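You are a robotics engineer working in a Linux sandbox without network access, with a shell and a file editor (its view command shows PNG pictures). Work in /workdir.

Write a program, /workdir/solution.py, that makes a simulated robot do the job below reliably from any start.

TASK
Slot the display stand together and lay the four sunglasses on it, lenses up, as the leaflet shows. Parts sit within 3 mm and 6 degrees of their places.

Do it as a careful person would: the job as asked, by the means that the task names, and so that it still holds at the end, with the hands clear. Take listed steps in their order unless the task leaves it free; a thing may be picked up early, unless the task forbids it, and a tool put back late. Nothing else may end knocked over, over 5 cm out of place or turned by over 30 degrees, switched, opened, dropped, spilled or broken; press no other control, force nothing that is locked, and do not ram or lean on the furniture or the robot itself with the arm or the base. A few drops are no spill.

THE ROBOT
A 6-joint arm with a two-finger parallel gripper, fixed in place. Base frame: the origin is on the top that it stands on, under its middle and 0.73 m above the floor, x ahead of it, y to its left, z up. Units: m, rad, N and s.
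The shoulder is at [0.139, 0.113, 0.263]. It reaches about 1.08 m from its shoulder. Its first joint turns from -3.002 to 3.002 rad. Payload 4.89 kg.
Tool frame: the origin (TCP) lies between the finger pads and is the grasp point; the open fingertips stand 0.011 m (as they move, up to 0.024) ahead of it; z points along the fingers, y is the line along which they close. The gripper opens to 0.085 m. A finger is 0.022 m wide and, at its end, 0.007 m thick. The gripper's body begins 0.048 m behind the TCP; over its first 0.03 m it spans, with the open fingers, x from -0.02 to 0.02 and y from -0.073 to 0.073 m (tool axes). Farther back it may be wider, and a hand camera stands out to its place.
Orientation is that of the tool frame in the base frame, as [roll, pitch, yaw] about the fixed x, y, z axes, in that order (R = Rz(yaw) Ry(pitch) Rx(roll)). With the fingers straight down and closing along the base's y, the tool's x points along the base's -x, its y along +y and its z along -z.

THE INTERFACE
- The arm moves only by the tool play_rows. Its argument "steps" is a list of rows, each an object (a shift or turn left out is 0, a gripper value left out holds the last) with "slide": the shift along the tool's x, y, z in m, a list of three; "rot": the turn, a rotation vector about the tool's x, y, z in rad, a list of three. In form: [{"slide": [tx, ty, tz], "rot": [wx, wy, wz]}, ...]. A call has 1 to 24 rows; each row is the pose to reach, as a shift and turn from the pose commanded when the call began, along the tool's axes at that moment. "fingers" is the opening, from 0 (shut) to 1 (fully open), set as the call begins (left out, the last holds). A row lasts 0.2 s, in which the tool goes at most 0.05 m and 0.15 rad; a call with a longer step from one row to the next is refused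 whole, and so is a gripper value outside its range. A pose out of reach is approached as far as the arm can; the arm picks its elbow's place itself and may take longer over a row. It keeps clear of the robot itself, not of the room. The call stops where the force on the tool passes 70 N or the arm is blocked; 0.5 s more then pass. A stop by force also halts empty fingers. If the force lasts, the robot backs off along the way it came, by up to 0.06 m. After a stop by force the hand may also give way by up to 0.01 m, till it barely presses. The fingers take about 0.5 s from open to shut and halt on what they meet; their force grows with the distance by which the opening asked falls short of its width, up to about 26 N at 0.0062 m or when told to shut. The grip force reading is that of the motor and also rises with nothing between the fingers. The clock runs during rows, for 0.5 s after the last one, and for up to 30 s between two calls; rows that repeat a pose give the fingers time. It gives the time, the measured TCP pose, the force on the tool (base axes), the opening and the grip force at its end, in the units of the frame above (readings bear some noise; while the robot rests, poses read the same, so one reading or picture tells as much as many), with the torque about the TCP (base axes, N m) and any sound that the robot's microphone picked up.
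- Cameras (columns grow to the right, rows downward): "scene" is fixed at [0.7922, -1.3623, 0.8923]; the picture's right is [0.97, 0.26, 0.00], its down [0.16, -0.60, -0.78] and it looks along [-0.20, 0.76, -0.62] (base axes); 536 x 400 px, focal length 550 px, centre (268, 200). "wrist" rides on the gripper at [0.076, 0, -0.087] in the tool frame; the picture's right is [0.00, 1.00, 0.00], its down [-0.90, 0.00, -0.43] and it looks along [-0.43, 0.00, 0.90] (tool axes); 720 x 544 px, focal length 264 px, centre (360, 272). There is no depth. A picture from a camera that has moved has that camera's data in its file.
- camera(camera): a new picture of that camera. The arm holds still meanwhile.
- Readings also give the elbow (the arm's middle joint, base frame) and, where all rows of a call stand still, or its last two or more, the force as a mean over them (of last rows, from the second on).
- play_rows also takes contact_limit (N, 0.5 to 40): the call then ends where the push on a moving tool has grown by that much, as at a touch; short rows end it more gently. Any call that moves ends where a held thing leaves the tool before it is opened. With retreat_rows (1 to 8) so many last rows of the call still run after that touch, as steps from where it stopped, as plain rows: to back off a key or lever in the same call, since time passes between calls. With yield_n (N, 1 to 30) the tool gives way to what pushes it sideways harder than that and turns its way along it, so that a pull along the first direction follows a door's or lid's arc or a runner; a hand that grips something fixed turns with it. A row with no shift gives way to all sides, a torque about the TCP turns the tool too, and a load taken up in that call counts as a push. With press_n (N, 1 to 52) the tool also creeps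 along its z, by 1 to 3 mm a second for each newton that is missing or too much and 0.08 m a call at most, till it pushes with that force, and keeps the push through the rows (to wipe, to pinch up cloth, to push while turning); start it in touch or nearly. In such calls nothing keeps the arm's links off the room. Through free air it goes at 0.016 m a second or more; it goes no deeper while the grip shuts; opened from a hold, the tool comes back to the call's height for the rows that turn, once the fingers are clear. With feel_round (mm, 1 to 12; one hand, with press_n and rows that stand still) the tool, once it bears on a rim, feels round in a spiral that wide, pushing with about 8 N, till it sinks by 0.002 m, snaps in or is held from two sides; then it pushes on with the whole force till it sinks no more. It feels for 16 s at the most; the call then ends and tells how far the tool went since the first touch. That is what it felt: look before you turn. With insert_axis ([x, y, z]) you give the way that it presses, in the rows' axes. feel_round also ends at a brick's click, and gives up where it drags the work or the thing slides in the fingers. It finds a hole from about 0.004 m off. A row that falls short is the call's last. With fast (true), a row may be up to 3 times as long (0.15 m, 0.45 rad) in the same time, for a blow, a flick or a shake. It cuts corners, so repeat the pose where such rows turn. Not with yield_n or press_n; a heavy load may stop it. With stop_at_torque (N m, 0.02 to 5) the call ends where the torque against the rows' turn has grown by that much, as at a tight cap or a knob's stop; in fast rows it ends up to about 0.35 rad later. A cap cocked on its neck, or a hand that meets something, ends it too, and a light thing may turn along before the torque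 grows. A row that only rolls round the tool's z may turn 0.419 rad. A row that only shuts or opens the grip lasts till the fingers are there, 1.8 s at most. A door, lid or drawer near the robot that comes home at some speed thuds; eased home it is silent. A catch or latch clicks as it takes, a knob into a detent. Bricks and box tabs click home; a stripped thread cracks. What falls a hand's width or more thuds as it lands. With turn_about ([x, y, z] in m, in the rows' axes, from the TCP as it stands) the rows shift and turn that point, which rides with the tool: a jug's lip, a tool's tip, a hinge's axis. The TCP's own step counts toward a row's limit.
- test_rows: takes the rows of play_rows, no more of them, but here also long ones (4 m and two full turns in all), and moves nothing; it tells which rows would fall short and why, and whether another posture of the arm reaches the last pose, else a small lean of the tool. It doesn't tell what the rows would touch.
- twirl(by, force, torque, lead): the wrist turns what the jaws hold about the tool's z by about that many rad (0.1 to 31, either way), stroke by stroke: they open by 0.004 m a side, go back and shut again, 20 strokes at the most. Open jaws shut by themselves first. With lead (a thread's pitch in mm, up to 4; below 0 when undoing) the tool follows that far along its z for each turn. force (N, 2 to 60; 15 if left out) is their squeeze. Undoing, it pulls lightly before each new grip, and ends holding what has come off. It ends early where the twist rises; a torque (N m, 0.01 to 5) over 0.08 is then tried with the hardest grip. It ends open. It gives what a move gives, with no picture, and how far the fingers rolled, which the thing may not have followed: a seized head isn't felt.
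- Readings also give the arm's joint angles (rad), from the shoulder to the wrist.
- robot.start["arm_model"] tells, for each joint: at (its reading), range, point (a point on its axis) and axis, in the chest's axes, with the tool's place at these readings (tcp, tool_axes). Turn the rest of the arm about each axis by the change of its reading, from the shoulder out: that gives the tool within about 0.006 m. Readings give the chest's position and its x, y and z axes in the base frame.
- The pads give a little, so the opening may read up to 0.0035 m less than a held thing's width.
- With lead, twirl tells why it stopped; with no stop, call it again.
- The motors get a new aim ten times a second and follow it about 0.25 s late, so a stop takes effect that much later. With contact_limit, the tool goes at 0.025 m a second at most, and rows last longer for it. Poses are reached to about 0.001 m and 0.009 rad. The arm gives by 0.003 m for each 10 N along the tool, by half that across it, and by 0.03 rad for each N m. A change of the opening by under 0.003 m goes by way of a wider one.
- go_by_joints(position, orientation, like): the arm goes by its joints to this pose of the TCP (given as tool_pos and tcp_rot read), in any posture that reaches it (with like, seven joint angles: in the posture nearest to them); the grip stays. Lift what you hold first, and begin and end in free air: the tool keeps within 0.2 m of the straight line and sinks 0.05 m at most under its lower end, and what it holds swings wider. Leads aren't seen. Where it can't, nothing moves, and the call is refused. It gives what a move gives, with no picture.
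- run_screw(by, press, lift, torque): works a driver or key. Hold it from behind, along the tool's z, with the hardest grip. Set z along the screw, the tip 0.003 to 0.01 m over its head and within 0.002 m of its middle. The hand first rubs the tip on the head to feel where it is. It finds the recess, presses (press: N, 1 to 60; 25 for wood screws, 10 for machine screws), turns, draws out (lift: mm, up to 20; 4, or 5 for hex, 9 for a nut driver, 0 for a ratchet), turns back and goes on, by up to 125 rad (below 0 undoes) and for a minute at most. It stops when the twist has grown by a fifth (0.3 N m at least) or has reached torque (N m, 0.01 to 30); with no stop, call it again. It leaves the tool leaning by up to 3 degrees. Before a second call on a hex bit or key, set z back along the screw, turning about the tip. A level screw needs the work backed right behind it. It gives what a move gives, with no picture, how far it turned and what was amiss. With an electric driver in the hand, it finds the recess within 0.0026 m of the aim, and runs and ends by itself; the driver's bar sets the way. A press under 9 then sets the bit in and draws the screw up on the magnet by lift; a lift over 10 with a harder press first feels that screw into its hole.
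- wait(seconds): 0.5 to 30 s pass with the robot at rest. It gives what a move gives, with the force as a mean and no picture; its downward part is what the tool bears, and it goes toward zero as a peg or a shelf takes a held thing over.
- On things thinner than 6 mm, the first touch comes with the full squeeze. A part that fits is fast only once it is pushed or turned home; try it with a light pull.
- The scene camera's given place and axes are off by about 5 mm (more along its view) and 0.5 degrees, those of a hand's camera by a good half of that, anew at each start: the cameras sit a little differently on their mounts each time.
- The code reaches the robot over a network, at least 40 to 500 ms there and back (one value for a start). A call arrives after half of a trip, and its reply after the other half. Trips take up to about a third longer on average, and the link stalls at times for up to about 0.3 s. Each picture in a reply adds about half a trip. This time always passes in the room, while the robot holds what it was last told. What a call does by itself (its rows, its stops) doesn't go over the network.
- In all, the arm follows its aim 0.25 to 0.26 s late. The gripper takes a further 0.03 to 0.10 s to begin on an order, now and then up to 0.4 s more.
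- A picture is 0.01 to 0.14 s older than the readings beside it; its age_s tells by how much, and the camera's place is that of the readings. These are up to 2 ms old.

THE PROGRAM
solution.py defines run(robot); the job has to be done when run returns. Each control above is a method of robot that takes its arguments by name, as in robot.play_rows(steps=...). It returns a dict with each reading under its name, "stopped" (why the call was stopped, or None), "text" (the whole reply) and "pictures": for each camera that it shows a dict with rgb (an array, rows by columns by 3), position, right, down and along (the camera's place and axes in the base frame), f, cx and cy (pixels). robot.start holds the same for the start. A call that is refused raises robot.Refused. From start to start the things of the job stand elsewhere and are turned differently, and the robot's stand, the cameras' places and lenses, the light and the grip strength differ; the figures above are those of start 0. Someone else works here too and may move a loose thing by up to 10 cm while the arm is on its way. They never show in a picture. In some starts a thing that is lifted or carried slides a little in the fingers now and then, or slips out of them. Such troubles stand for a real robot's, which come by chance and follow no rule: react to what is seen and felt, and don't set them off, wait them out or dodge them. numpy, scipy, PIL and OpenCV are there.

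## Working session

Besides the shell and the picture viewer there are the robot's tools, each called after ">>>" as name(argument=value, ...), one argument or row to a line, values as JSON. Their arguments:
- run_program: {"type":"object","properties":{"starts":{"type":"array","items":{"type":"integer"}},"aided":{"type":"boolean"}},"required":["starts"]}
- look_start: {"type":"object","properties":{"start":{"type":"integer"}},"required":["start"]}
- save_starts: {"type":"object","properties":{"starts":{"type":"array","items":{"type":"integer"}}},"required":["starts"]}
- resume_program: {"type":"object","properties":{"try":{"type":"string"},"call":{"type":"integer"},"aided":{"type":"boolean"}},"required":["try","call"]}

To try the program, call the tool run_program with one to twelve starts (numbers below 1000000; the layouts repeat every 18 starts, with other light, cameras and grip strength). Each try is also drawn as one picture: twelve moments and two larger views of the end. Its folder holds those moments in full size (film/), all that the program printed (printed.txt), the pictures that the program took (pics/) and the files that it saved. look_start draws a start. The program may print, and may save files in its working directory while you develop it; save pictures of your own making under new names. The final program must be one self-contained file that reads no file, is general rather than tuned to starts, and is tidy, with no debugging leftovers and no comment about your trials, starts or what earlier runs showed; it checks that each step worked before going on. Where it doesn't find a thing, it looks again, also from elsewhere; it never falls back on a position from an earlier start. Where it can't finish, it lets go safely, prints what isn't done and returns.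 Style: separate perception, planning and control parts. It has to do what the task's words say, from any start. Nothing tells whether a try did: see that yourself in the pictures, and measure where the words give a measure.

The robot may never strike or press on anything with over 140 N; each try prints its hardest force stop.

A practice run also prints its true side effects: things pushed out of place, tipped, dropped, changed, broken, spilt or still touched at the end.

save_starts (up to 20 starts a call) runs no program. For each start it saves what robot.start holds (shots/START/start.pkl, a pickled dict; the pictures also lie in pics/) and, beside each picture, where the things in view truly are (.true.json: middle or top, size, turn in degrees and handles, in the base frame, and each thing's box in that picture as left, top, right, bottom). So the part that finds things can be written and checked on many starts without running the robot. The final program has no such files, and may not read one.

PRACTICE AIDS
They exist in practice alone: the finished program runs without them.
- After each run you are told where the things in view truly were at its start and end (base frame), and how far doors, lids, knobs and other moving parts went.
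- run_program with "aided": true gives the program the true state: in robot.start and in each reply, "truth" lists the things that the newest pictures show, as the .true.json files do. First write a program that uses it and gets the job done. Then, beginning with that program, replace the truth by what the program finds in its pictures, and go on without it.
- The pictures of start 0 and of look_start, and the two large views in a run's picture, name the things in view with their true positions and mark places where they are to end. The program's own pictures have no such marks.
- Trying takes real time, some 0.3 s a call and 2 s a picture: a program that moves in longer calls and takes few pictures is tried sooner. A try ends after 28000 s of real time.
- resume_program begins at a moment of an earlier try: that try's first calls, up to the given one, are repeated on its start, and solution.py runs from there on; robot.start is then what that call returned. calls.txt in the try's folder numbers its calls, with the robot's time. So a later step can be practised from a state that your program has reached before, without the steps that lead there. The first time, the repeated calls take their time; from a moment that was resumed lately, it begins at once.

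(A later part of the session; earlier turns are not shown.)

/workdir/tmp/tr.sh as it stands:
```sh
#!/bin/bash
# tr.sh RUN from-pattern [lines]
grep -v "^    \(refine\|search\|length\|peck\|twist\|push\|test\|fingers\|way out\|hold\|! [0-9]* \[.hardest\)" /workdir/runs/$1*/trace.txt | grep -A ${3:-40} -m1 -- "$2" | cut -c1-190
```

>>> run_program(
  starts=[104,105,106,107,108,114,119,110],
  aided=true,
)

```text
start 104: the program ran to its end; ended at 802 s after 338 calls; force stops 0; side effects: none; picture: runs/060_start104/film.png
truly, at the start (base frame, m): stand base middle [0.399, -0.421, 0.009], turned 91.0 degrees; stepped cheek middle [0.347, -0.127, 0.057], turned 91.0 degrees; forked post middle [0.52, -0.116, 0.075], turned 91.0 degrees; stepped cheek middle [0.347, -0.091, 0.057], turned 91.0 degrees; forked post middle [0.519, -0.061, 0.075], turned 91.0 degrees; mirror sign middle [0.364, -0.054, 0.054], turned -179.0 degrees; front rail middle [0.532, -0.761, 0.018], turned 179.0 degrees; shelf board middle [0.547, -0.643, 0.015], turned -176.0 degrees; white sunglasses middle [0.511, -0.203, 0.013], turned -169.0 degrees; front rail middle [0.36, -0.758, 0.018], turned 179.0 degrees; shelf board middle [0.361, -0.656, 0.015], turned -176.0 degrees; green sunglasses middle [0.346, -0.29, 0.013], turned -179.0 degrees; front rail middle [0.532, -0.725, 0.018], turned 179.0 degrees; shelf board middle [0.541, -0.564, 0.015], turned -176.0 degrees; purple sunglasses middle [0.503, -0.294, 0.013], turned 180.0 degrees; front rail middle [0.36, -0.722, 0.018], turned 179.0 degrees
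truly, at the end (base frame, m): stand base middle [0.399, -0.421, 0.009], turned 91.0 degrees; stepped cheek middle [0.407, -0.371, 0.057], turned 91.0 degrees; forked post middle [0.52, -0.116, 0.075], turned 91.0 degrees; stepped cheek middle [0.41, -0.471, 0.057], turned 91.0 degrees; forked post middle [0.519, -0.06, 0.075], turned 90.0 degrees; mirror sign middle [0.364, -0.051, 0.054], turned -179.0 degrees; front rail middle [0.341, -0.422, 0.104], turned 92.0 degrees; shelf board middle [0.547, -0.643, 0.015], turned -176.0 degrees; white sunglasses middle [0.511, -0.203, 0.013], turned -169.0 degrees; front rail middle [0.404, -0.421, 0.082], turned 92.0 degrees; shelf board middle [0.361, -0.656, 0.015], turned -176.0 degrees; green sunglasses middle [0.346, -0.29, 0.013], turned -179.0 degrees; front rail middle [0.53, -0.418, 0.038], turned 92.0 degrees; shelf board middle [0.541, -0.564, 0.015], turned -176.0 degrees; purple sunglasses middle [0.503, -0.294, 0.013], turned 180.0 degrees; front rail middle [0.467, -0.419, 0.06], turned -88.0 degrees
rail of step 2: the rail slipped out of the fingers @165
rail of step 3: the rail slipped out of the fingers @238
rail of step 4: the rail slipped out of the fingers @296
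Not done: board of step 1, board of step 2, board of step 3, board of step 4, first post, second post, sign, white sunglasses, green sunglasses, purple sunglasses, yellow sunglasses @338
chaos first cheek:ok/25, second cheek:ok/45, rail of step 1:ok/68, rail of step 2:ok/71, rail of step 3:ok/54, rail of step 4:ok/44 @338
end calls 338 clock 801.5 cpu 132 @338

start 105: the program ran to its end; ended at 1368 s after 359 calls; force stops 0; side effects: none; picture: runs/060_start105/film.png
truly, at the start (base frame, m): stand base middle [0.426, -0.436, 0.009], turned 89.0 degrees; stepped cheek middle [0.304, -0.118, 0.057], turned 98.0 degrees; forked post middle [0.474, -0.086, 0.075], turned 98.0 degrees; stepped cheek middle [0.299, -0.082, 0.057], turned 98.0 degrees; forked post middle [0.466, -0.031, 0.075], turned 98.0 degrees; mirror sign middle [0.312, -0.043, 0.054], turned -172.0 degrees; front rail middle [0.485, -0.754, 0.018], turned -177.0 degrees; shelf board middle [0.477, -0.661, 0.015], turned -180.0 degrees; white sunglasses middle [0.486, -0.218, 0.013], turned -165.0 degrees; front rail middle [0.313, -0.761, 0.018], turned -177.0 degrees; shelf board middle [0.291, -0.661, 0.015], turned -180.0 degrees; green sunglasses middle [0.312, -0.278, 0.013], turned -174.0 degrees; front rail middle [0.484, -0.718, 0.018], turned -177.0 degrees; shelf board middle [0.477, -0.581, 0.015], turned -180.0 degrees; purple sunglasses middle [0.468, -0.306, 0.013], turned -178.0 degrees; front rail middle [0.312, -0.725, 0.018], turned -177.0 degrees
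truly, at the end (base frame, m): stand base middle [0.426, -0.436, 0.009], turned 89.0 degrees; stepped cheek middle [0.437, -0.386, 0.057], turned 89.0 degrees; forked post middle [0.474, -0.086, 0.075], turned 98.0 degrees; stepped cheek middle [0.313, -0.09, 0.073], turned 98.0 degrees; forked post middle [0.466, -0.031, 0.075], turned 98.0 degrees; mirror sign middle [0.312, -0.042, 0.054], turned -172.0 degrees; front rail middle [0.485, -0.754, 0.018], turned -177.0 degrees; shelf board middle [0.477, -0.661, 0.015], turned -180.0 degrees; white sunglasses middle [0.486, -0.218, 0.013], turned -165.0 degrees; front rail middle [0.313, -0.761, 0.018], turned -177.0 degrees; shelf board middle [0.291, -0.661, 0.015], turned -180.0 degrees; green sunglasses middle [0.312, -0.278, 0.013], turned -174.0 degrees; front rail middle [0.484, -0.718, 0.018], turned -177.0 degrees; shelf board middle [0.477, -0.581, 0.015], turned -180.0 degrees; purple sunglasses middle [0.468, -0.306, 0.013], turned -179.0 degrees; front rail middle [0.312, -0.725, 0.018], turned -177.0 degrees
second cheek: no cheek was found @332
second cheek: no cheek was found @357
second cheek: too long @358
Not done: second cheek, rail of step 1, rail of step 2, rail of step 3, rail of step 4, board of step 1, board of step 2, board of step 3, board of step 4, first post, second post, sign, white sunglasses, green sunglasses, purple sunglasses, yellow sunglasses @359
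chaos first cheek:ok/77, second cheek:FAIL/265 @359
end calls 359 clock 1367.4 cpu 523 @359

start 106: the program ran to its end; ended at 702 s after 316 calls; force stops 0; side effects: none; picture: runs/060_start106/film.png
truly, at the start (base frame, m): stand base middle [0.434, -0.446, 0.009], turned 91.0 degrees; stepped cheek middle [0.316, -0.132, 0.057], turned 90.0 degrees; forked post middle [0.489, -0.124, 0.075], turned 90.0 degrees; stepped cheek middle [0.316, -0.096, 0.057], turned 90.0 degrees; forked post middle [0.489, -0.068, 0.075], turned 90.0 degrees; mirror sign middle [0.334, -0.059, 0.054], turned -180.0 degrees; front rail middle [0.501, -0.767, 0.018], turned 178.0 degrees; shelf board middle [0.528, -0.661, 0.015], turned 180.0 degrees; white sunglasses middle [0.518, -0.184, 0.013], turned 179.0 degrees; front rail middle [0.329, -0.76, 0.018], turned 178.0 degrees; shelf board middle [0.342, -0.661, 0.015], turned 180.0 degrees; green sunglasses middle [0.282, -0.3, 0.013], turned 161.0 degrees; front rail middle [0.503, -0.731, 0.018], turned 178.0 degrees; shelf board middle [0.528, -0.581, 0.015], turned 180.0 degrees; purple sunglasses middle [0.485, -0.304, 0.013], turned 177.0 degrees; front rail middle [0.331, -0.724, 0.018], turned 178.0 degrees
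truly, at the end (base frame, m): stand base middle [0.434, -0.446, 0.009], turned 91.0 degrees; stepped cheek middle [0.443, -0.396, 0.057], turned 91.0 degrees; forked post middle [0.49, -0.124, 0.075], turned 90.0 degrees; stepped cheek middle [0.444, -0.496, 0.057], turned 91.0 degrees; forked post middle [0.49, -0.068, 0.075], turned 90.0 degrees; mirror sign middle [0.335, -0.058, 0.054], turned -180.0 degrees; front rail middle [0.501, -0.445, 0.06], turned -89.0 degrees; shelf board middle [0.528, -0.661, 0.015], turned 180.0 degrees; white sunglasses middle [0.518, -0.184, 0.013], turned 179.0 degrees; front rail middle [0.375, -0.447, 0.104], turned 91.0 degrees; shelf board middle [0.342, -0.661, 0.015], turned 180.0 degrees; green sunglasses middle [0.282, -0.3, 0.013], turned 161.0 degrees; front rail middle [0.564, -0.445, 0.038], turned -89.0 degrees; shelf board middle [0.528, -0.581, 0.015], turned 180.0 degrees; purple sunglasses middle [0.485, -0.304, 0.013], turned 177.0 degrees; front rail middle [0.438, -0.446, 0.082], turned -89.0 degrees
rail of step 2: the rail slipped out of the fingers @166
rail of step 3: the rail slipped out of the fingers @221
rail of step 4: the rail slipped out of the fingers @273
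Not done: board of step 1, board of step 2, board of step 3, board of step 4, first post, second post, sign, white sunglasses, green sunglasses, purple sunglasses, yellow sunglasses @316
chaos first cheek:ok/45, second cheek:ok/47, rail of step 1:ok/47, rail of step 2:ok/52, rail of step 3:ok/47, rail of step 4:ok/47 @316
end calls 316 clock 701.9 cpu 131 @316

start 107: the program ran to its end; ended at 899 s after 376 calls; force stops 0; side effects: none; picture: runs/060_start107/film.png
truly, at the start (base frame, m): stand base middle [0.469, -0.431, 0.009], turned 84.0 degrees; stepped cheek middle [0.343, -0.132, 0.057], turned 95.0 degrees; forked post middle [0.514, -0.109, 0.075], turned 95.0 degrees; stepped cheek middle [0.339, -0.096, 0.057], turned 95.0 degrees; forked post middle [0.509, -0.053, 0.075], turned 95.0 degrees; mirror sign middle [0.354, -0.057, 0.054], turned -175.0 degrees; front rail middle [0.545, -0.765, 0.018], turned 180.0 degrees; shelf board middle [0.549, -0.672, 0.015], turned -179.0 degrees; white sunglasses middle [0.554, -0.212, 0.013], turned -169.0 degrees; front rail middle [0.373, -0.765, 0.018], turned 180.0 degrees; shelf board middle [0.363, -0.674, 0.015], turned -179.0 degrees; green sunglasses middle [0.356, -0.293, 0.013], turned -180.0 degrees; front rail middle [0.545, -0.729, 0.018], turned 180.0 degrees; shelf board middle [0.548, -0.592, 0.015], turned -179.0 degrees; purple sunglasses middle [0.562, -0.292, 0.013], turned -179.0 degrees; front rail middle [0.373, -0.729, 0.018], turned 180.0 degrees
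truly, at the end (base frame, m): stand base middle [0.469, -0.431, 0.009], turned 84.0 degrees; stepped cheek middle [0.485, -0.382, 0.057], turned 84.0 degrees; forked post middle [0.514, -0.108, 0.075], turned 95.0 degrees; stepped cheek middle [0.475, -0.482, 0.057], turned 84.0 degrees; forked post middle [0.509, -0.052, 0.075], turned 95.0 degrees; mirror sign middle [0.354, -0.057, 0.054], turned -175.0 degrees; front rail middle [0.537, -0.438, 0.06], turned -96.0 degrees; shelf board middle [0.549, -0.673, 0.015], turned -179.0 degrees; white sunglasses middle [0.554, -0.212, 0.013], turned -169.0 degrees; front rail middle [0.412, -0.425, 0.104], turned -96.0 degrees; shelf board middle [0.363, -0.674, 0.015], turned -179.0 degrees; green sunglasses middle [0.356, -0.293, 0.013], turned -180.0 degrees; front rail middle [0.6, -0.444, 0.038], turned -96.0 degrees; shelf board middle [0.548, -0.592, 0.015], turned -179.0 degrees; purple sunglasses middle [0.562, -0.292, 0.013], turned -179.0 degrees; front rail middle [0.474, -0.432, 0.082], turned -95.0 degrees
rail of step 2: the rail slipped out of the fingers @162
rail of step 3: the rail slipped out of the fingers @236
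rail of step 4: the rail slipped out of the fingers @309
Not done: board of step 1, board of step 2, board of step 3, board of step 4, first post, second post, sign, white sunglasses, green sunglasses, purple sunglasses, yellow sunglasses @376
chaos first cheek:ok/47, second cheek:ok/45, rail of step 1:ok/43, rail of step 2:ok/72, rail of step 3:ok/67, rail of step 4:ok/71 @376
end calls 376 clock 899.0 cpu 161 @376

start 108: the program ran to its end; ended at 1201 s after 414 calls; force stops 0; side effects: none; picture: runs/060_start108/film.png
truly, at the start (base frame, m): stand base middle [0.474, -0.379, 0.009], turned 88.0 degrees; stepped cheek middle [0.426, -0.081, 0.057], turned 83.0 degrees; forked post middle [0.598, -0.095, 0.075], turned 83.0 degrees; stepped cheek middle [0.43, -0.045, 0.057], turned 83.0 degrees; forked post middle [0.605, -0.039, 0.075], turned 83.0 degrees; mirror sign middle [0.453, -0.01, 0.054], turned 173.0 degrees; front rail middle [0.533, -0.707, 0.018], turned 180.0 degrees; shelf board middle [0.518, -0.61, 0.015], turned 177.0 degrees; white sunglasses middle [0.542, -0.157, 0.013], turned -176.0 degrees; front rail middle [0.361, -0.705, 0.018], turned 180.0 degrees; shelf board middle [0.333, -0.6, 0.015], turned 177.0 degrees; green sunglasses middle [0.335, -0.231, 0.013], turned 175.0 degrees; front rail middle [0.534, -0.671, 0.018], turned 180.0 degrees; shelf board middle [0.523, -0.531, 0.015], turned 177.0 degrees; purple sunglasses middle [0.495, -0.228, 0.013], turned 178.0 degrees; front rail middle [0.362, -0.669, 0.018], turned 180.0 degrees
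truly, at the end (base frame, m): stand base middle [0.474, -0.379, 0.009], turned 88.0 degrees; stepped cheek middle [0.485, -0.329, 0.057], turned 88.0 degrees; forked post middle [0.598, -0.095, 0.075], turned 83.0 degrees; stepped cheek middle [0.482, -0.429, 0.057], turned 88.0 degrees; forked post middle [0.605, -0.039, 0.075], turned 83.0 degrees; mirror sign middle [0.453, -0.01, 0.054], turned 173.0 degrees; front rail middle [0.541, -0.381, 0.06], turned 88.0 degrees; shelf board middle [0.518, -0.61, 0.015], turned 177.0 degrees; white sunglasses middle [0.542, -0.157, 0.013], turned -176.0 degrees; front rail middle [0.415, -0.377, 0.104], turned 88.0 degrees; shelf board middle [0.333, -0.6, 0.015], turned 177.0 degrees; green sunglasses middle [0.335, -0.232, 0.013], turned 176.0 degrees; front rail middle [0.604, -0.383, 0.038], turned 88.0 degrees; shelf board middle [0.522, -0.53, 0.015], turned 176.0 degrees; purple sunglasses middle [0.494, -0.228, 0.013], turned -180.0 degrees; front rail middle [0.478, -0.379, 0.082], turned 88.0 degrees
rail of step 2: the rail slipped out of the fingers @251
rail of step 3: the rail slipped out of the fingers @319
rail of step 4: the rail slipped out of the fingers @374
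Not done: board of step 1, board of step 2, board of step 3, board of step 4, first post, second post, sign, white sunglasses, green sunglasses, purple sunglasses, yellow sunglasses @414
chaos first cheek:ok/84, second cheek:ok/96, rail of step 1:ok/44, rail of step 2:ok/66, rail of step 3:ok/51, rail of step 4:ok/42 @414
end calls 414 clock 1201.0 cpu 261 @414

start 114: the program ran to its end; ended at 731 s after 2426 calls; force stops 0; side effects: none; picture: runs/060_start114/film.png
truly, at the start (base frame, m): stand base middle [0.3, -0.427, 0.009], turned 95.0 degrees; stepped cheek middle [0.301, -0.137, 0.057], turned 100.0 degrees; forked post middle [0.47, -0.099, 0.075], turned 100.0 degrees; stepped cheek middle [0.294, -0.101, 0.057], turned 100.0 degrees; forked post middle [0.46, -0.043, 0.075], turned 100.0 degrees; mirror sign middle [0.306, -0.061, 0.054], turned -170.0 degrees; front rail middle [0.421, -0.758, 0.018], turned 180.0 degrees; shelf board middle [0.429, -0.653, 0.015], turned -177.0 degrees; white sunglasses middle [0.439, -0.225, 0.013], turned 173.0 degrees; front rail middle [0.249, -0.758, 0.018], turned 180.0 degrees; shelf board middle [0.243, -0.662, 0.015], turned -177.0 degrees; green sunglasses middle [0.246, -0.284, 0.013], turned -173.0 degrees; front rail middle [0.421, -0.722, 0.018], turned 180.0 degrees; shelf board middle [0.425, -0.573, 0.015], turned -177.0 degrees; purple sunglasses middle [0.42, -0.287, 0.013], turned -178.0 degrees; front rail middle [0.249, -0.722, 0.018], turned 180.0 degrees
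truly, at the end (base frame, m): stand base middle [0.3, -0.427, 0.009], turned 95.0 degrees; stepped cheek middle [0.306, -0.376, 0.057], turned 95.0 degrees; forked post middle [0.47, -0.099, 0.075], turned 100.0 degrees; stepped cheek middle [0.293, -0.089, 0.067], turned 100.0 degrees; forked post middle [0.46, -0.043, 0.075], turned 100.0 degrees; mirror sign middle [0.306, -0.061, 0.054], turned -170.0 degrees; front rail middle [0.421, -0.758, 0.018], turned 180.0 degrees; shelf board middle [0.429, -0.653, 0.015], turned -177.0 degrees; white sunglasses middle [0.439, -0.225, 0.013], turned 173.0 degrees; front rail middle [0.249, -0.758, 0.018], turned 180.0 degrees; shelf board middle [0.243, -0.662, 0.015], turned -177.0 degrees; green sunglasses middle [0.246, -0.284, 0.013], turned -173.0 degrees; front rail middle [0.421, -0.722, 0.018], turned 180.0 degrees; shelf board middle [0.425, -0.573, 0.015], turned -177.0 degrees; purple sunglasses middle [0.42, -0.287, 0.013], turned -178.0 degrees; front rail middle [0.249, -0.722, 0.018], turned 180.0 degrees
second cheek: too long @2423
second cheek: too long @2424
second cheek: too long @2425
Not done: second cheek, rail of step 1, rail of step 2, rail of step 3, rail of step 4, board of step 1, board of step 2, board of step 3, board of step 4, first post, second post, sign, white sunglasses, green sunglasses, purple sunglasses, yellow sunglasses @2426
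chaos first cheek:ok/26, second cheek:FAIL/2383 @2426
end calls 2426 clock 730.7 cpu 153 @2426

start 119: the program ran to its end; ended at 1157 s after 434 calls; force stops 0; side effects: none; picture: runs/060_start119/film.png
truly, at the start (base frame, m): stand base middle [0.347, -0.384, 0.009], turned 92.0 degrees; stepped cheek middle [0.328, -0.071, 0.057], turned 87.0 degrees; forked post middle [0.501, -0.074, 0.075], turned 87.0 degrees; stepped cheek middle [0.33, -0.035, 0.057], turned 87.0 degrees; forked post middle [0.504, -0.018, 0.075], turned 87.0 degrees; mirror sign middle [0.35, 0.001, 0.054], turned 177.0 degrees; front rail middle [0.394, -0.707, 0.018], turned -178.0 degrees; shelf board middle [0.428, -0.602, 0.015], turned -179.0 degrees; white sunglasses middle [0.433, -0.168, 0.013], turned 179.0 degrees; front rail middle [0.222, -0.714, 0.018], turned -178.0 degrees; shelf board middle [0.242, -0.606, 0.015], turned -179.0 degrees; green sunglasses middle [0.22, -0.25, 0.013], turned 179.0 degrees; front rail middle [0.392, -0.671, 0.018], turned -178.0 degrees; shelf board middle [0.426, -0.522, 0.015], turned -179.0 degrees; purple sunglasses middle [0.414, -0.237, 0.013], turned -176.0 degrees; front rail middle [0.22, -0.678, 0.018], turned -178.0 degrees
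truly, at the end (base frame, m): stand base middle [0.347, -0.384, 0.009], turned 92.0 degrees; stepped cheek middle [0.355, -0.333, 0.057], turned 92.0 degrees; forked post middle [0.5, -0.073, 0.075], turned 86.0 degrees; stepped cheek middle [0.359, -0.433, 0.057], turned 92.0 degrees; forked post middle [0.504, -0.018, 0.075], turned 86.0 degrees; mirror sign middle [0.35, 0.002, 0.054], turned 176.0 degrees; front rail middle [0.415, -0.381, 0.06], turned -87.0 degrees; shelf board middle [0.431, -0.601, 0.015], turned 178.0 degrees; white sunglasses middle [0.433, -0.168, 0.013], turned 179.0 degrees; front rail middle [0.289, -0.386, 0.104], turned 92.0 degrees; shelf board middle [0.242, -0.608, 0.015], turned -175.0 degrees; green sunglasses middle [0.22, -0.25, 0.013], turned 179.0 degrees; front rail middle [0.478, -0.378, 0.038], turned -88.0 degrees; shelf board middle [0.426, -0.522, 0.015], turned -179.0 degrees; purple sunglasses middle [0.414, -0.237, 0.013], turned -176.0 degrees; front rail middle [0.352, -0.383, 0.082], turned -87.0 degrees
rail of step 3: the rail slipped out of the fingers @273
rail of step 3: the fingers missed the rail @294
rail of step 4: the rail slipped out of the fingers @370
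Not done: board of step 1, board of step 2, board of step 3, board of step 4, first post, second post, sign, white sunglasses, green sunglasses, purple sunglasses, yellow sunglasses @434
chaos first cheek:ok/52, second cheek:ok/53, rail of step 1:ok/70, rail of step 2:ok/68, rail of step 3:ok/93, rail of step 4:ok/67 @434
end calls 434 clock 1156.3 cpu 187 @434

start 110: the program ran to its end; ended at 1039 s after 416 calls; force stops 0; side effects: none; picture: runs/060_start110/film.png
truly, at the start (base frame, m): stand base middle [0.435, -0.34, 0.009], turned 89.0 degrees; stepped cheek middle [0.422, -0.014, 0.057], turned 89.0 degrees; forked post middle [0.595, -0.01, 0.075], turned 89.0 degrees; stepped cheek middle [0.423, 0.022, 0.057], turned 89.0 degrees; forked post middle [0.596, 0.046, 0.075], turned 89.0 degrees; mirror sign middle [0.441, 0.059, 0.054], turned 179.0 degrees; front rail middle [0.535, -0.669, 0.018], turned 180.0 degrees; shelf board middle [0.534, -0.576, 0.015], turned 178.0 degrees; white sunglasses middle [0.518, -0.125, 0.013], turned 177.0 degrees; front rail middle [0.363, -0.668, 0.018], turned 180.0 degrees; shelf board middle [0.348, -0.569, 0.015], turned 178.0 degrees; green sunglasses middle [0.34, -0.204, 0.013], turned 172.0 degrees; front rail middle [0.536, -0.633, 0.018], turned 180.0 degrees; shelf board middle [0.537, -0.496, 0.015], turned 178.0 degrees; purple sunglasses middle [0.546, -0.189, 0.013], turned -171.0 degrees; front rail middle [0.364, -0.632, 0.018], turned 180.0 degrees
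truly, at the end (base frame, m): stand base middle [0.435, -0.34, 0.009], turned 89.0 degrees; stepped cheek middle [0.446, -0.29, 0.057], turned 89.0 degrees; forked post middle [0.595, -0.01, 0.075], turned 89.0 degrees; stepped cheek middle [0.445, -0.39, 0.057], turned 89.0 degrees; forked post middle [0.596, 0.046, 0.075], turned 89.0 degrees; mirror sign middle [0.441, 0.059, 0.054], turned 179.0 degrees; front rail middle [0.377, -0.339, 0.104], turned -91.0 degrees; shelf board middle [0.534, -0.576, 0.015], turned 178.0 degrees; white sunglasses middle [0.518, -0.125, 0.013], turned 177.0 degrees; front rail middle [0.44, -0.34, 0.082], turned 90.0 degrees; shelf board middle [0.348, -0.569, 0.015], turned 178.0 degrees; green sunglasses middle [0.337, -0.211, 0.013], turned 172.0 degrees; front rail middle [0.566, -0.341, 0.038], turned -91.0 degrees; shelf board middle [0.538, -0.505, 0.015], turned -175.0 degrees; purple sunglasses middle [0.57, -0.179, 0.013], turned -175.0 degrees; front rail middle [0.503, -0.34, 0.06], turned 89.0 degrees
rail of step 2: the rail slipped out of the fingers @208
rail of step 3: the rail slipped out of the fingers @278
rail of step 4: the rail slipped out of the fingers @351
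Not done: board of step 1, board of step 2, board of step 3, board of step 4, first post, second post, sign, white sunglasses, green sunglasses, purple sunglasses, yellow sunglasses @416
chaos first cheek:ok/43, second cheek:ok/89, rail of step 1:ok/49, rail of step 2:ok/68, rail of step 3:ok/68, rail of step 4:ok/68 @416
end calls 416 clock 1039.1 cpu 210 @416
```

```bash
cd /workdir/tmp; ./tr.sh 060_start105 "== second cheek" 22; ./tr.sh 060_start114 "== second cheek" 22; grep "  leaflet" ../runs/060*/trace.txt | cut -c1-100; grep -l leant ../runs/060*/trace.txt; grep -A14 "== second cheek" ../runs/060_start114/trace.txt | cut -c1-220;  grep -A50 "== second cheek" ../runs/060_start114/trace.txt | tail -12| cut -c1-260
```

```text
== second cheek call 93 clock 303.4 cpu 83
    grasp True 6 [-26.   0.  32.] [-24.   0. -97.] cost 0.0 room 0.1 at [284.1 -83.9  46.6] tilt 0.24
  DROP 105 cheek [298.3 -88.5 213.6] in stand [-135.8  344.   213.6]
    ! 106 ['heard: thud']
second cheek: the cheek slipped out of the fingers @107
    anyway ['0.41,0.39*0.99/1118', '0.42,0.39*0.98/1108', '0.38,0.36*0.98/1241'] [ 654.5 -700.2    4.9]
    anyway ['0.40,0.34*0.95/1091', '0.31,0.28*1.00/1420', '0.32,0.28*0.95/1268'] [539.2 -61.8 105.1]
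    anyway ['0.45,0.44*0.98/1485', '0.45,0.44*0.98/1488', '0.45,0.44*0.98/1487'] [ 644.7 -300.2   26.2]
second cheek: no cheek was found @132
    anyway ['0.43,0.41*0.98/1574', '0.42,0.41*0.98/1571', '0.41,0.39*0.98/1567'] [ 652.8 -255.2    9.5]
    anyway ['0.80,0.67*0.93/1195', '0.79,0.66*0.93/1176', '0.77,0.65*0.93/1139'] [ 591.6 -342.5   21.6]
    anyway ['0.34,0.31*0.84/574', '0.35,0.32*0.77/696', '0.29,0.28*0.88/725'] [ 649.9 -266.1   13.9]
  examine 153 False [ 583.9 -329.    31.1] [  7.7 -99.2  -9.9] [ 62.5  12.6 -77.1]
second cheek: the cheek is not where it was @153
    anyway ['0.47,0.45*0.97/1388', '0.46,0.44*0.96/1504', '0.35,0.33*0.97/1047'] [ 647.1 -418.2   22.3]
    anyway ['0.42,0.41*0.99/1570', '0.41,0.40*0.99/1578', '0.40,0.37*0.99/1368'] [ 649.5 -185.1   16.5]
    anyway ['0.95,0.95*0.78/469', '0.96,0.95*0.78/472', '0.95,0.95*0.77/469'] [ 468.2 -306.     0.7]
    anyway ['0.52,0.49*0.96/1312', '0.52,0.49*0.96/1312', '0.50,0.48*0.96/1322'] [ 644.3 -309.4   27.6]
second cheek: no cheek was found @178
    anyway ['0.49,0.47*0.97/1405', '0.49,0.47*0.97/1407', '0.48,0.46*0.97/1460'] [ 643.1 -259.6   29.1]
    anyway ['0.41,0.40*0.99/1156', '0.41,0.40*0.98/1197', '0.41,0.39*0.99/1157'] [ 654.4 -663.9    6.3]
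    anyway ['0.33,0.31*0.93/1138', '0.34,0.30*0.93/1214', '0.31,0.28*0.93/1141'] [ 562.3 -412.    85.4]
second cheek: no cheek was found @203
== second cheek call 42 clock 114.1 cpu 32
    grasp True 6 [-26.   0.  32.] [-24.   0. -97.] cost 0.0 room -0.1 at [ 279.6 -103.9   46.4] tilt 0.24
  DROP 54 cheek [ 279.5 -104.2  120. ] in stand [  6.6 322.8 120. ]
second cheek: the cheek slipped out of the fingers @56
    anyway ['0.91,0.88*0.99/533', '0.88,0.85*1.00/650', '0.86,0.84*0.99/508'] [293.  -88.6  66.1]
    anyway ['0.97,0.96*1.00/515', '0.93,0.92*1.00/615', '0.81,0.79*1.00/470'] [292.9 -89.1  67.3]
  examine 67 True [278.6 -94.1  57.2] [98.5 17.4 -0.1] [-4.  23.2 97.2]
    layby [570.3 140.9   0.   -0.   -0.    0.7]
    no grasp [278.6 -94.1  57.2]
second cheek: the cheek cannot be gripped where it lies @2415
second cheek: too long @2416
second cheek: too long @2417
second cheek: too long @2418
second cheek: too long @2419
second cheek: too long @2420
second cheek: too long @2421
second cheek: too long @2422
second cheek: too long @2423
second cheek: too long @2424
second cheek: too long @2425
Not done: second cheek, rail of step 1, rail of step 2, rail of step 3, rail of step 4, board of step 1, board of step 2, board of step 3, board of step 4, first post, second post, sign, whi
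chaos first cheek:ok/26, second cheek:FAIL/2383 @2426
end calls 2426 clock 730.7 cpu 153 @2426
../runs/060_start104/trace.txt:  leaflet [ 212.8 -489.8    0.     0.    -0.    17.8]
../runs/060_start105/trace.txt:  leaflet [ 105.9 -473.4    0.    -0.     0.  -285.2]
../runs/060_start106/trace.txt:  leaflet [ 162.9 -484.4   -0.     0.    -0.   -21.6]
../runs/060_start107/trace.txt:  leaflet [ 220.6 -517.    -0.    -0.     0.    45.9]
../runs/060_start108/trace.txt:  leaflet [ 214.8 -523.2   -0.    -0.     0.    -2.8]
../runs/060_start110/trace.txt:  leaflet [ 212.6 -411.5   -0.    -0.     0.   -49.3]
../runs/060_start114/trace.txt:  leaflet [  73.4 -593.7    0.     0.     0.   -65.9]
../runs/060_start119/trace.txt:  leaflet [  54.1 -469.6   -0.    -0.     0.  -226.4]
== second cheek call 42 clock 114.1 cpu 32
    search 0.97,0.96*0.99/196 0.90,0.89*0.99/197 0.58,0.53*1.00/185 0.59,0.54*0.97/199 0.56,0.49*0.91/201 [ 0.  -0.4 -0.2  2.5 -0.4 -2.8]
    length 0.97,0.96*0.99/196 [ 0.  -0.4 -0.2  2.7 -0.4 -2.8]
    test 45 3 [ 263.1 -103.8   88.8] [  -0.     0.3 -100. ] [-98.5 -17.4  -0. ] 1.27 would fall short: row 2, 3 (row 2: the arm would meet the robot's body; short by 0.015 m and 0.0 rad; another posture of the arm reache
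    test 46 3 [ 263.1 -103.8   88.8] [-11.8  -1.8 -99.3] [-97.8 -17.3  11.9] 1.13 would fall short: row 3 (row 3: the arm would meet the robot's body; short by 0.028 m and 0.0 rad; no clear posture reaches the last pose 
    test 47 3 [ 263.1 -103.8   88.8] [ 11.8   2.3 -99.3] [-97.8 -17.2 -12. ] 1.44 would fall short: row 1, 2, 3 (row 1: the arm would meet the robot's body; short by 0.015 m and 0.035 rad; another posture of the arm reac
    grasp True 6 [-26.   0.  32.] [-24.   0. -97.] cost 0.0 room -0.1 at [ 279.6 -103.9   46.4] tilt 0.24
    fingers 0 5.9 [0.5 0.4 0.5]
  DROP 54 cheek [ 279.5 -104.2  120. ] in stand [  6.6 322.8 120. ]
second cheek: the cheek slipped out of the fingers @56
    refine 0.97,0.97*0.96/2568 [-0.   0.2  0.   0.   0.   0.2]
    refine 0.94,0.94*0.99/232 [ 0.1  0.  -0.   0.  -0.  -0.5]
    refine 0.95,0.95*0.99/243 [-0.2 -0.1 -0.   0.  -0.  -2.3]
    refine 0.95,0.95*0.99/228 [ 0.   0.  -0.   0.  -0.  -2.2]
    refine 0.99,0.99*0.99/270 [-0.2 -0.1 -0.   0.   0.  -0.8]
    test 77 4 [186.8 -91.1 120.5] [  4.  -23.2 -97.2] [-98.5 -17.4   0.1] 2.02 would fall short: row 2, 3, 4 (row 2: the arm would meet the robot's body; short by 0.057 m and 0.052 rad; no clear posture reaches the last pose from here; it does with the tool tu
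    test 78 6 [ 171.8 -102.1   85.3] [  4.  -23.2 -97.2] [98.5 17.4 -0.1] -0.99 would fall short: row 4, 5, 6 (row 4: the arm would meet the robot's body; short by 0.082 m and 0.506 rad; no clear posture reaches the last pose from here; it does with the tool t
    test 79 4 [186.8 -90.9 121.4] [  4.  -23.2 -97.2] [-98.5 -17.4   0.1] 2.02 would fall short: row 2, 3, 4 (row 2: the arm would meet the robot's body; short by 0.057 m and 0.052 rad; no clear posture reaches the last pose from here; it does with the tool tu
    test 80 4 [ 171.6 -101.1   89.4] [  4.  -23.2 -97.2] [-98.5 -17.4   0.1] 2.15 would fall short: row 2, 3, 4 (row 2: the arm would meet the robot's body; short by 0.076 m and 0.07 rad; no clear posture reaches the last pose from here; it does with the tool 
    test 81 4 [ 171.6 -100.9   90.4] [  4.  -23.2 -97.2] [-98.5 -17.4   0.1] 2.15 would fall short: row 2, 3, 4 (row 2: the arm would meet the robot's body; short by 0.078 m and 0.087 rad; no clear posture reaches the last pose from here; it does with the tool
    test 82 6 [186.8 -91.1 120.5] [  4.  -23.2 -97.2] [98.5 17.4 -0.1] -1.12 would fall short: row 4, 5, 6 (row 4: the arm would meet the robot's body; short by 0.059 m and 0.384 rad; no clear posture reaches the last pose from here; it does with the tool turn
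    test 83 6 [186.8 -90.9 121.4] [  4.  -23.2 -97.2] [98.5 17.4 -0.1] -1.12 would fall short: row 4, 5, 6 (row 4: the arm would meet the robot's body; short by 0.059 m and 0.384 rad; no clear posture reaches the last pose from here; it does with the tool turn
    test 84 6 [ 171.6 -101.1   89.4] [  4.  -23.2 -97.2] [98.5 17.4 -0.1] -0.99 would fall short: row 4, 5, 6 (row 4: the arm would meet the robot's body; short by 0.082 m and 0.506 rad; no clear posture reaches the last pose from here; it does with the tool t
    test 85 6 [ 171.6 -100.9   90.4] [  4.  -23.2 -97.2] [98.5 17.4 -0.1] -1.0 would fall short: row 4, 5, 6 (row 4: the arm would meet the robot's body; short by 0.083 m and 0.506 rad; no clear posture reaches the last pose from here; it does with the tool tu
    test 86 4 [190.7 -92.8 111.1] [-21.6 -26.9 -93.9] [-96.2 -10.8  25.2] 1.11 would fall short: row 3, 4 (row 3: the arm would meet the robot's body; short by 0.039 m and 0.0 rad; another posture of the arm reaches the last pose)
    test 87 4 [183.9 -93.9 111.1] [ 29.4 -18.  -93.9] [-94.1 -22.8 -25.1] 2.55 would fall short: row 2, 3, 4 (row 2: the arm would meet the robot's body; short by 0.118 m and 0.175 rad; no clear posture reaches the last pose from here; it does with the tool tu
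    test 88 4 [ 168.6 -103.9   80. ] [ 29.4 -18.  -93.9] [-94.1 -22.8 -25.1] 2.82 would fall short: row 2, 3, 4 (row 2: the arm would meet the robot's body; short by 0.133 m and 0.209 rad; no clear posture reaches the last pose from here; it does with the tool
```

```bash
cd /workdir; wc -l tmp/src/*.py; ls runs | tail -20
```

```text
   360 tmp/src/a_geometry.py
   426 tmp/src/b_perception.py
   339 tmp/src/c_bench.py
   498 tmp/src/d_planning.py
   564 tmp/src/e_control.py
    38 tmp/src/f_job.py
   114 tmp/src/z_dev.py
  2339 total
058_start92
058_start93
058_start94
058_start95
058_start96
058_start97
059_start100
059_start101
059_start102
059_start103
059_start98
059_start99
060_start104
060_start105
060_start106
060_start107
060_start108
060_start110
060_start114
060_start119
```

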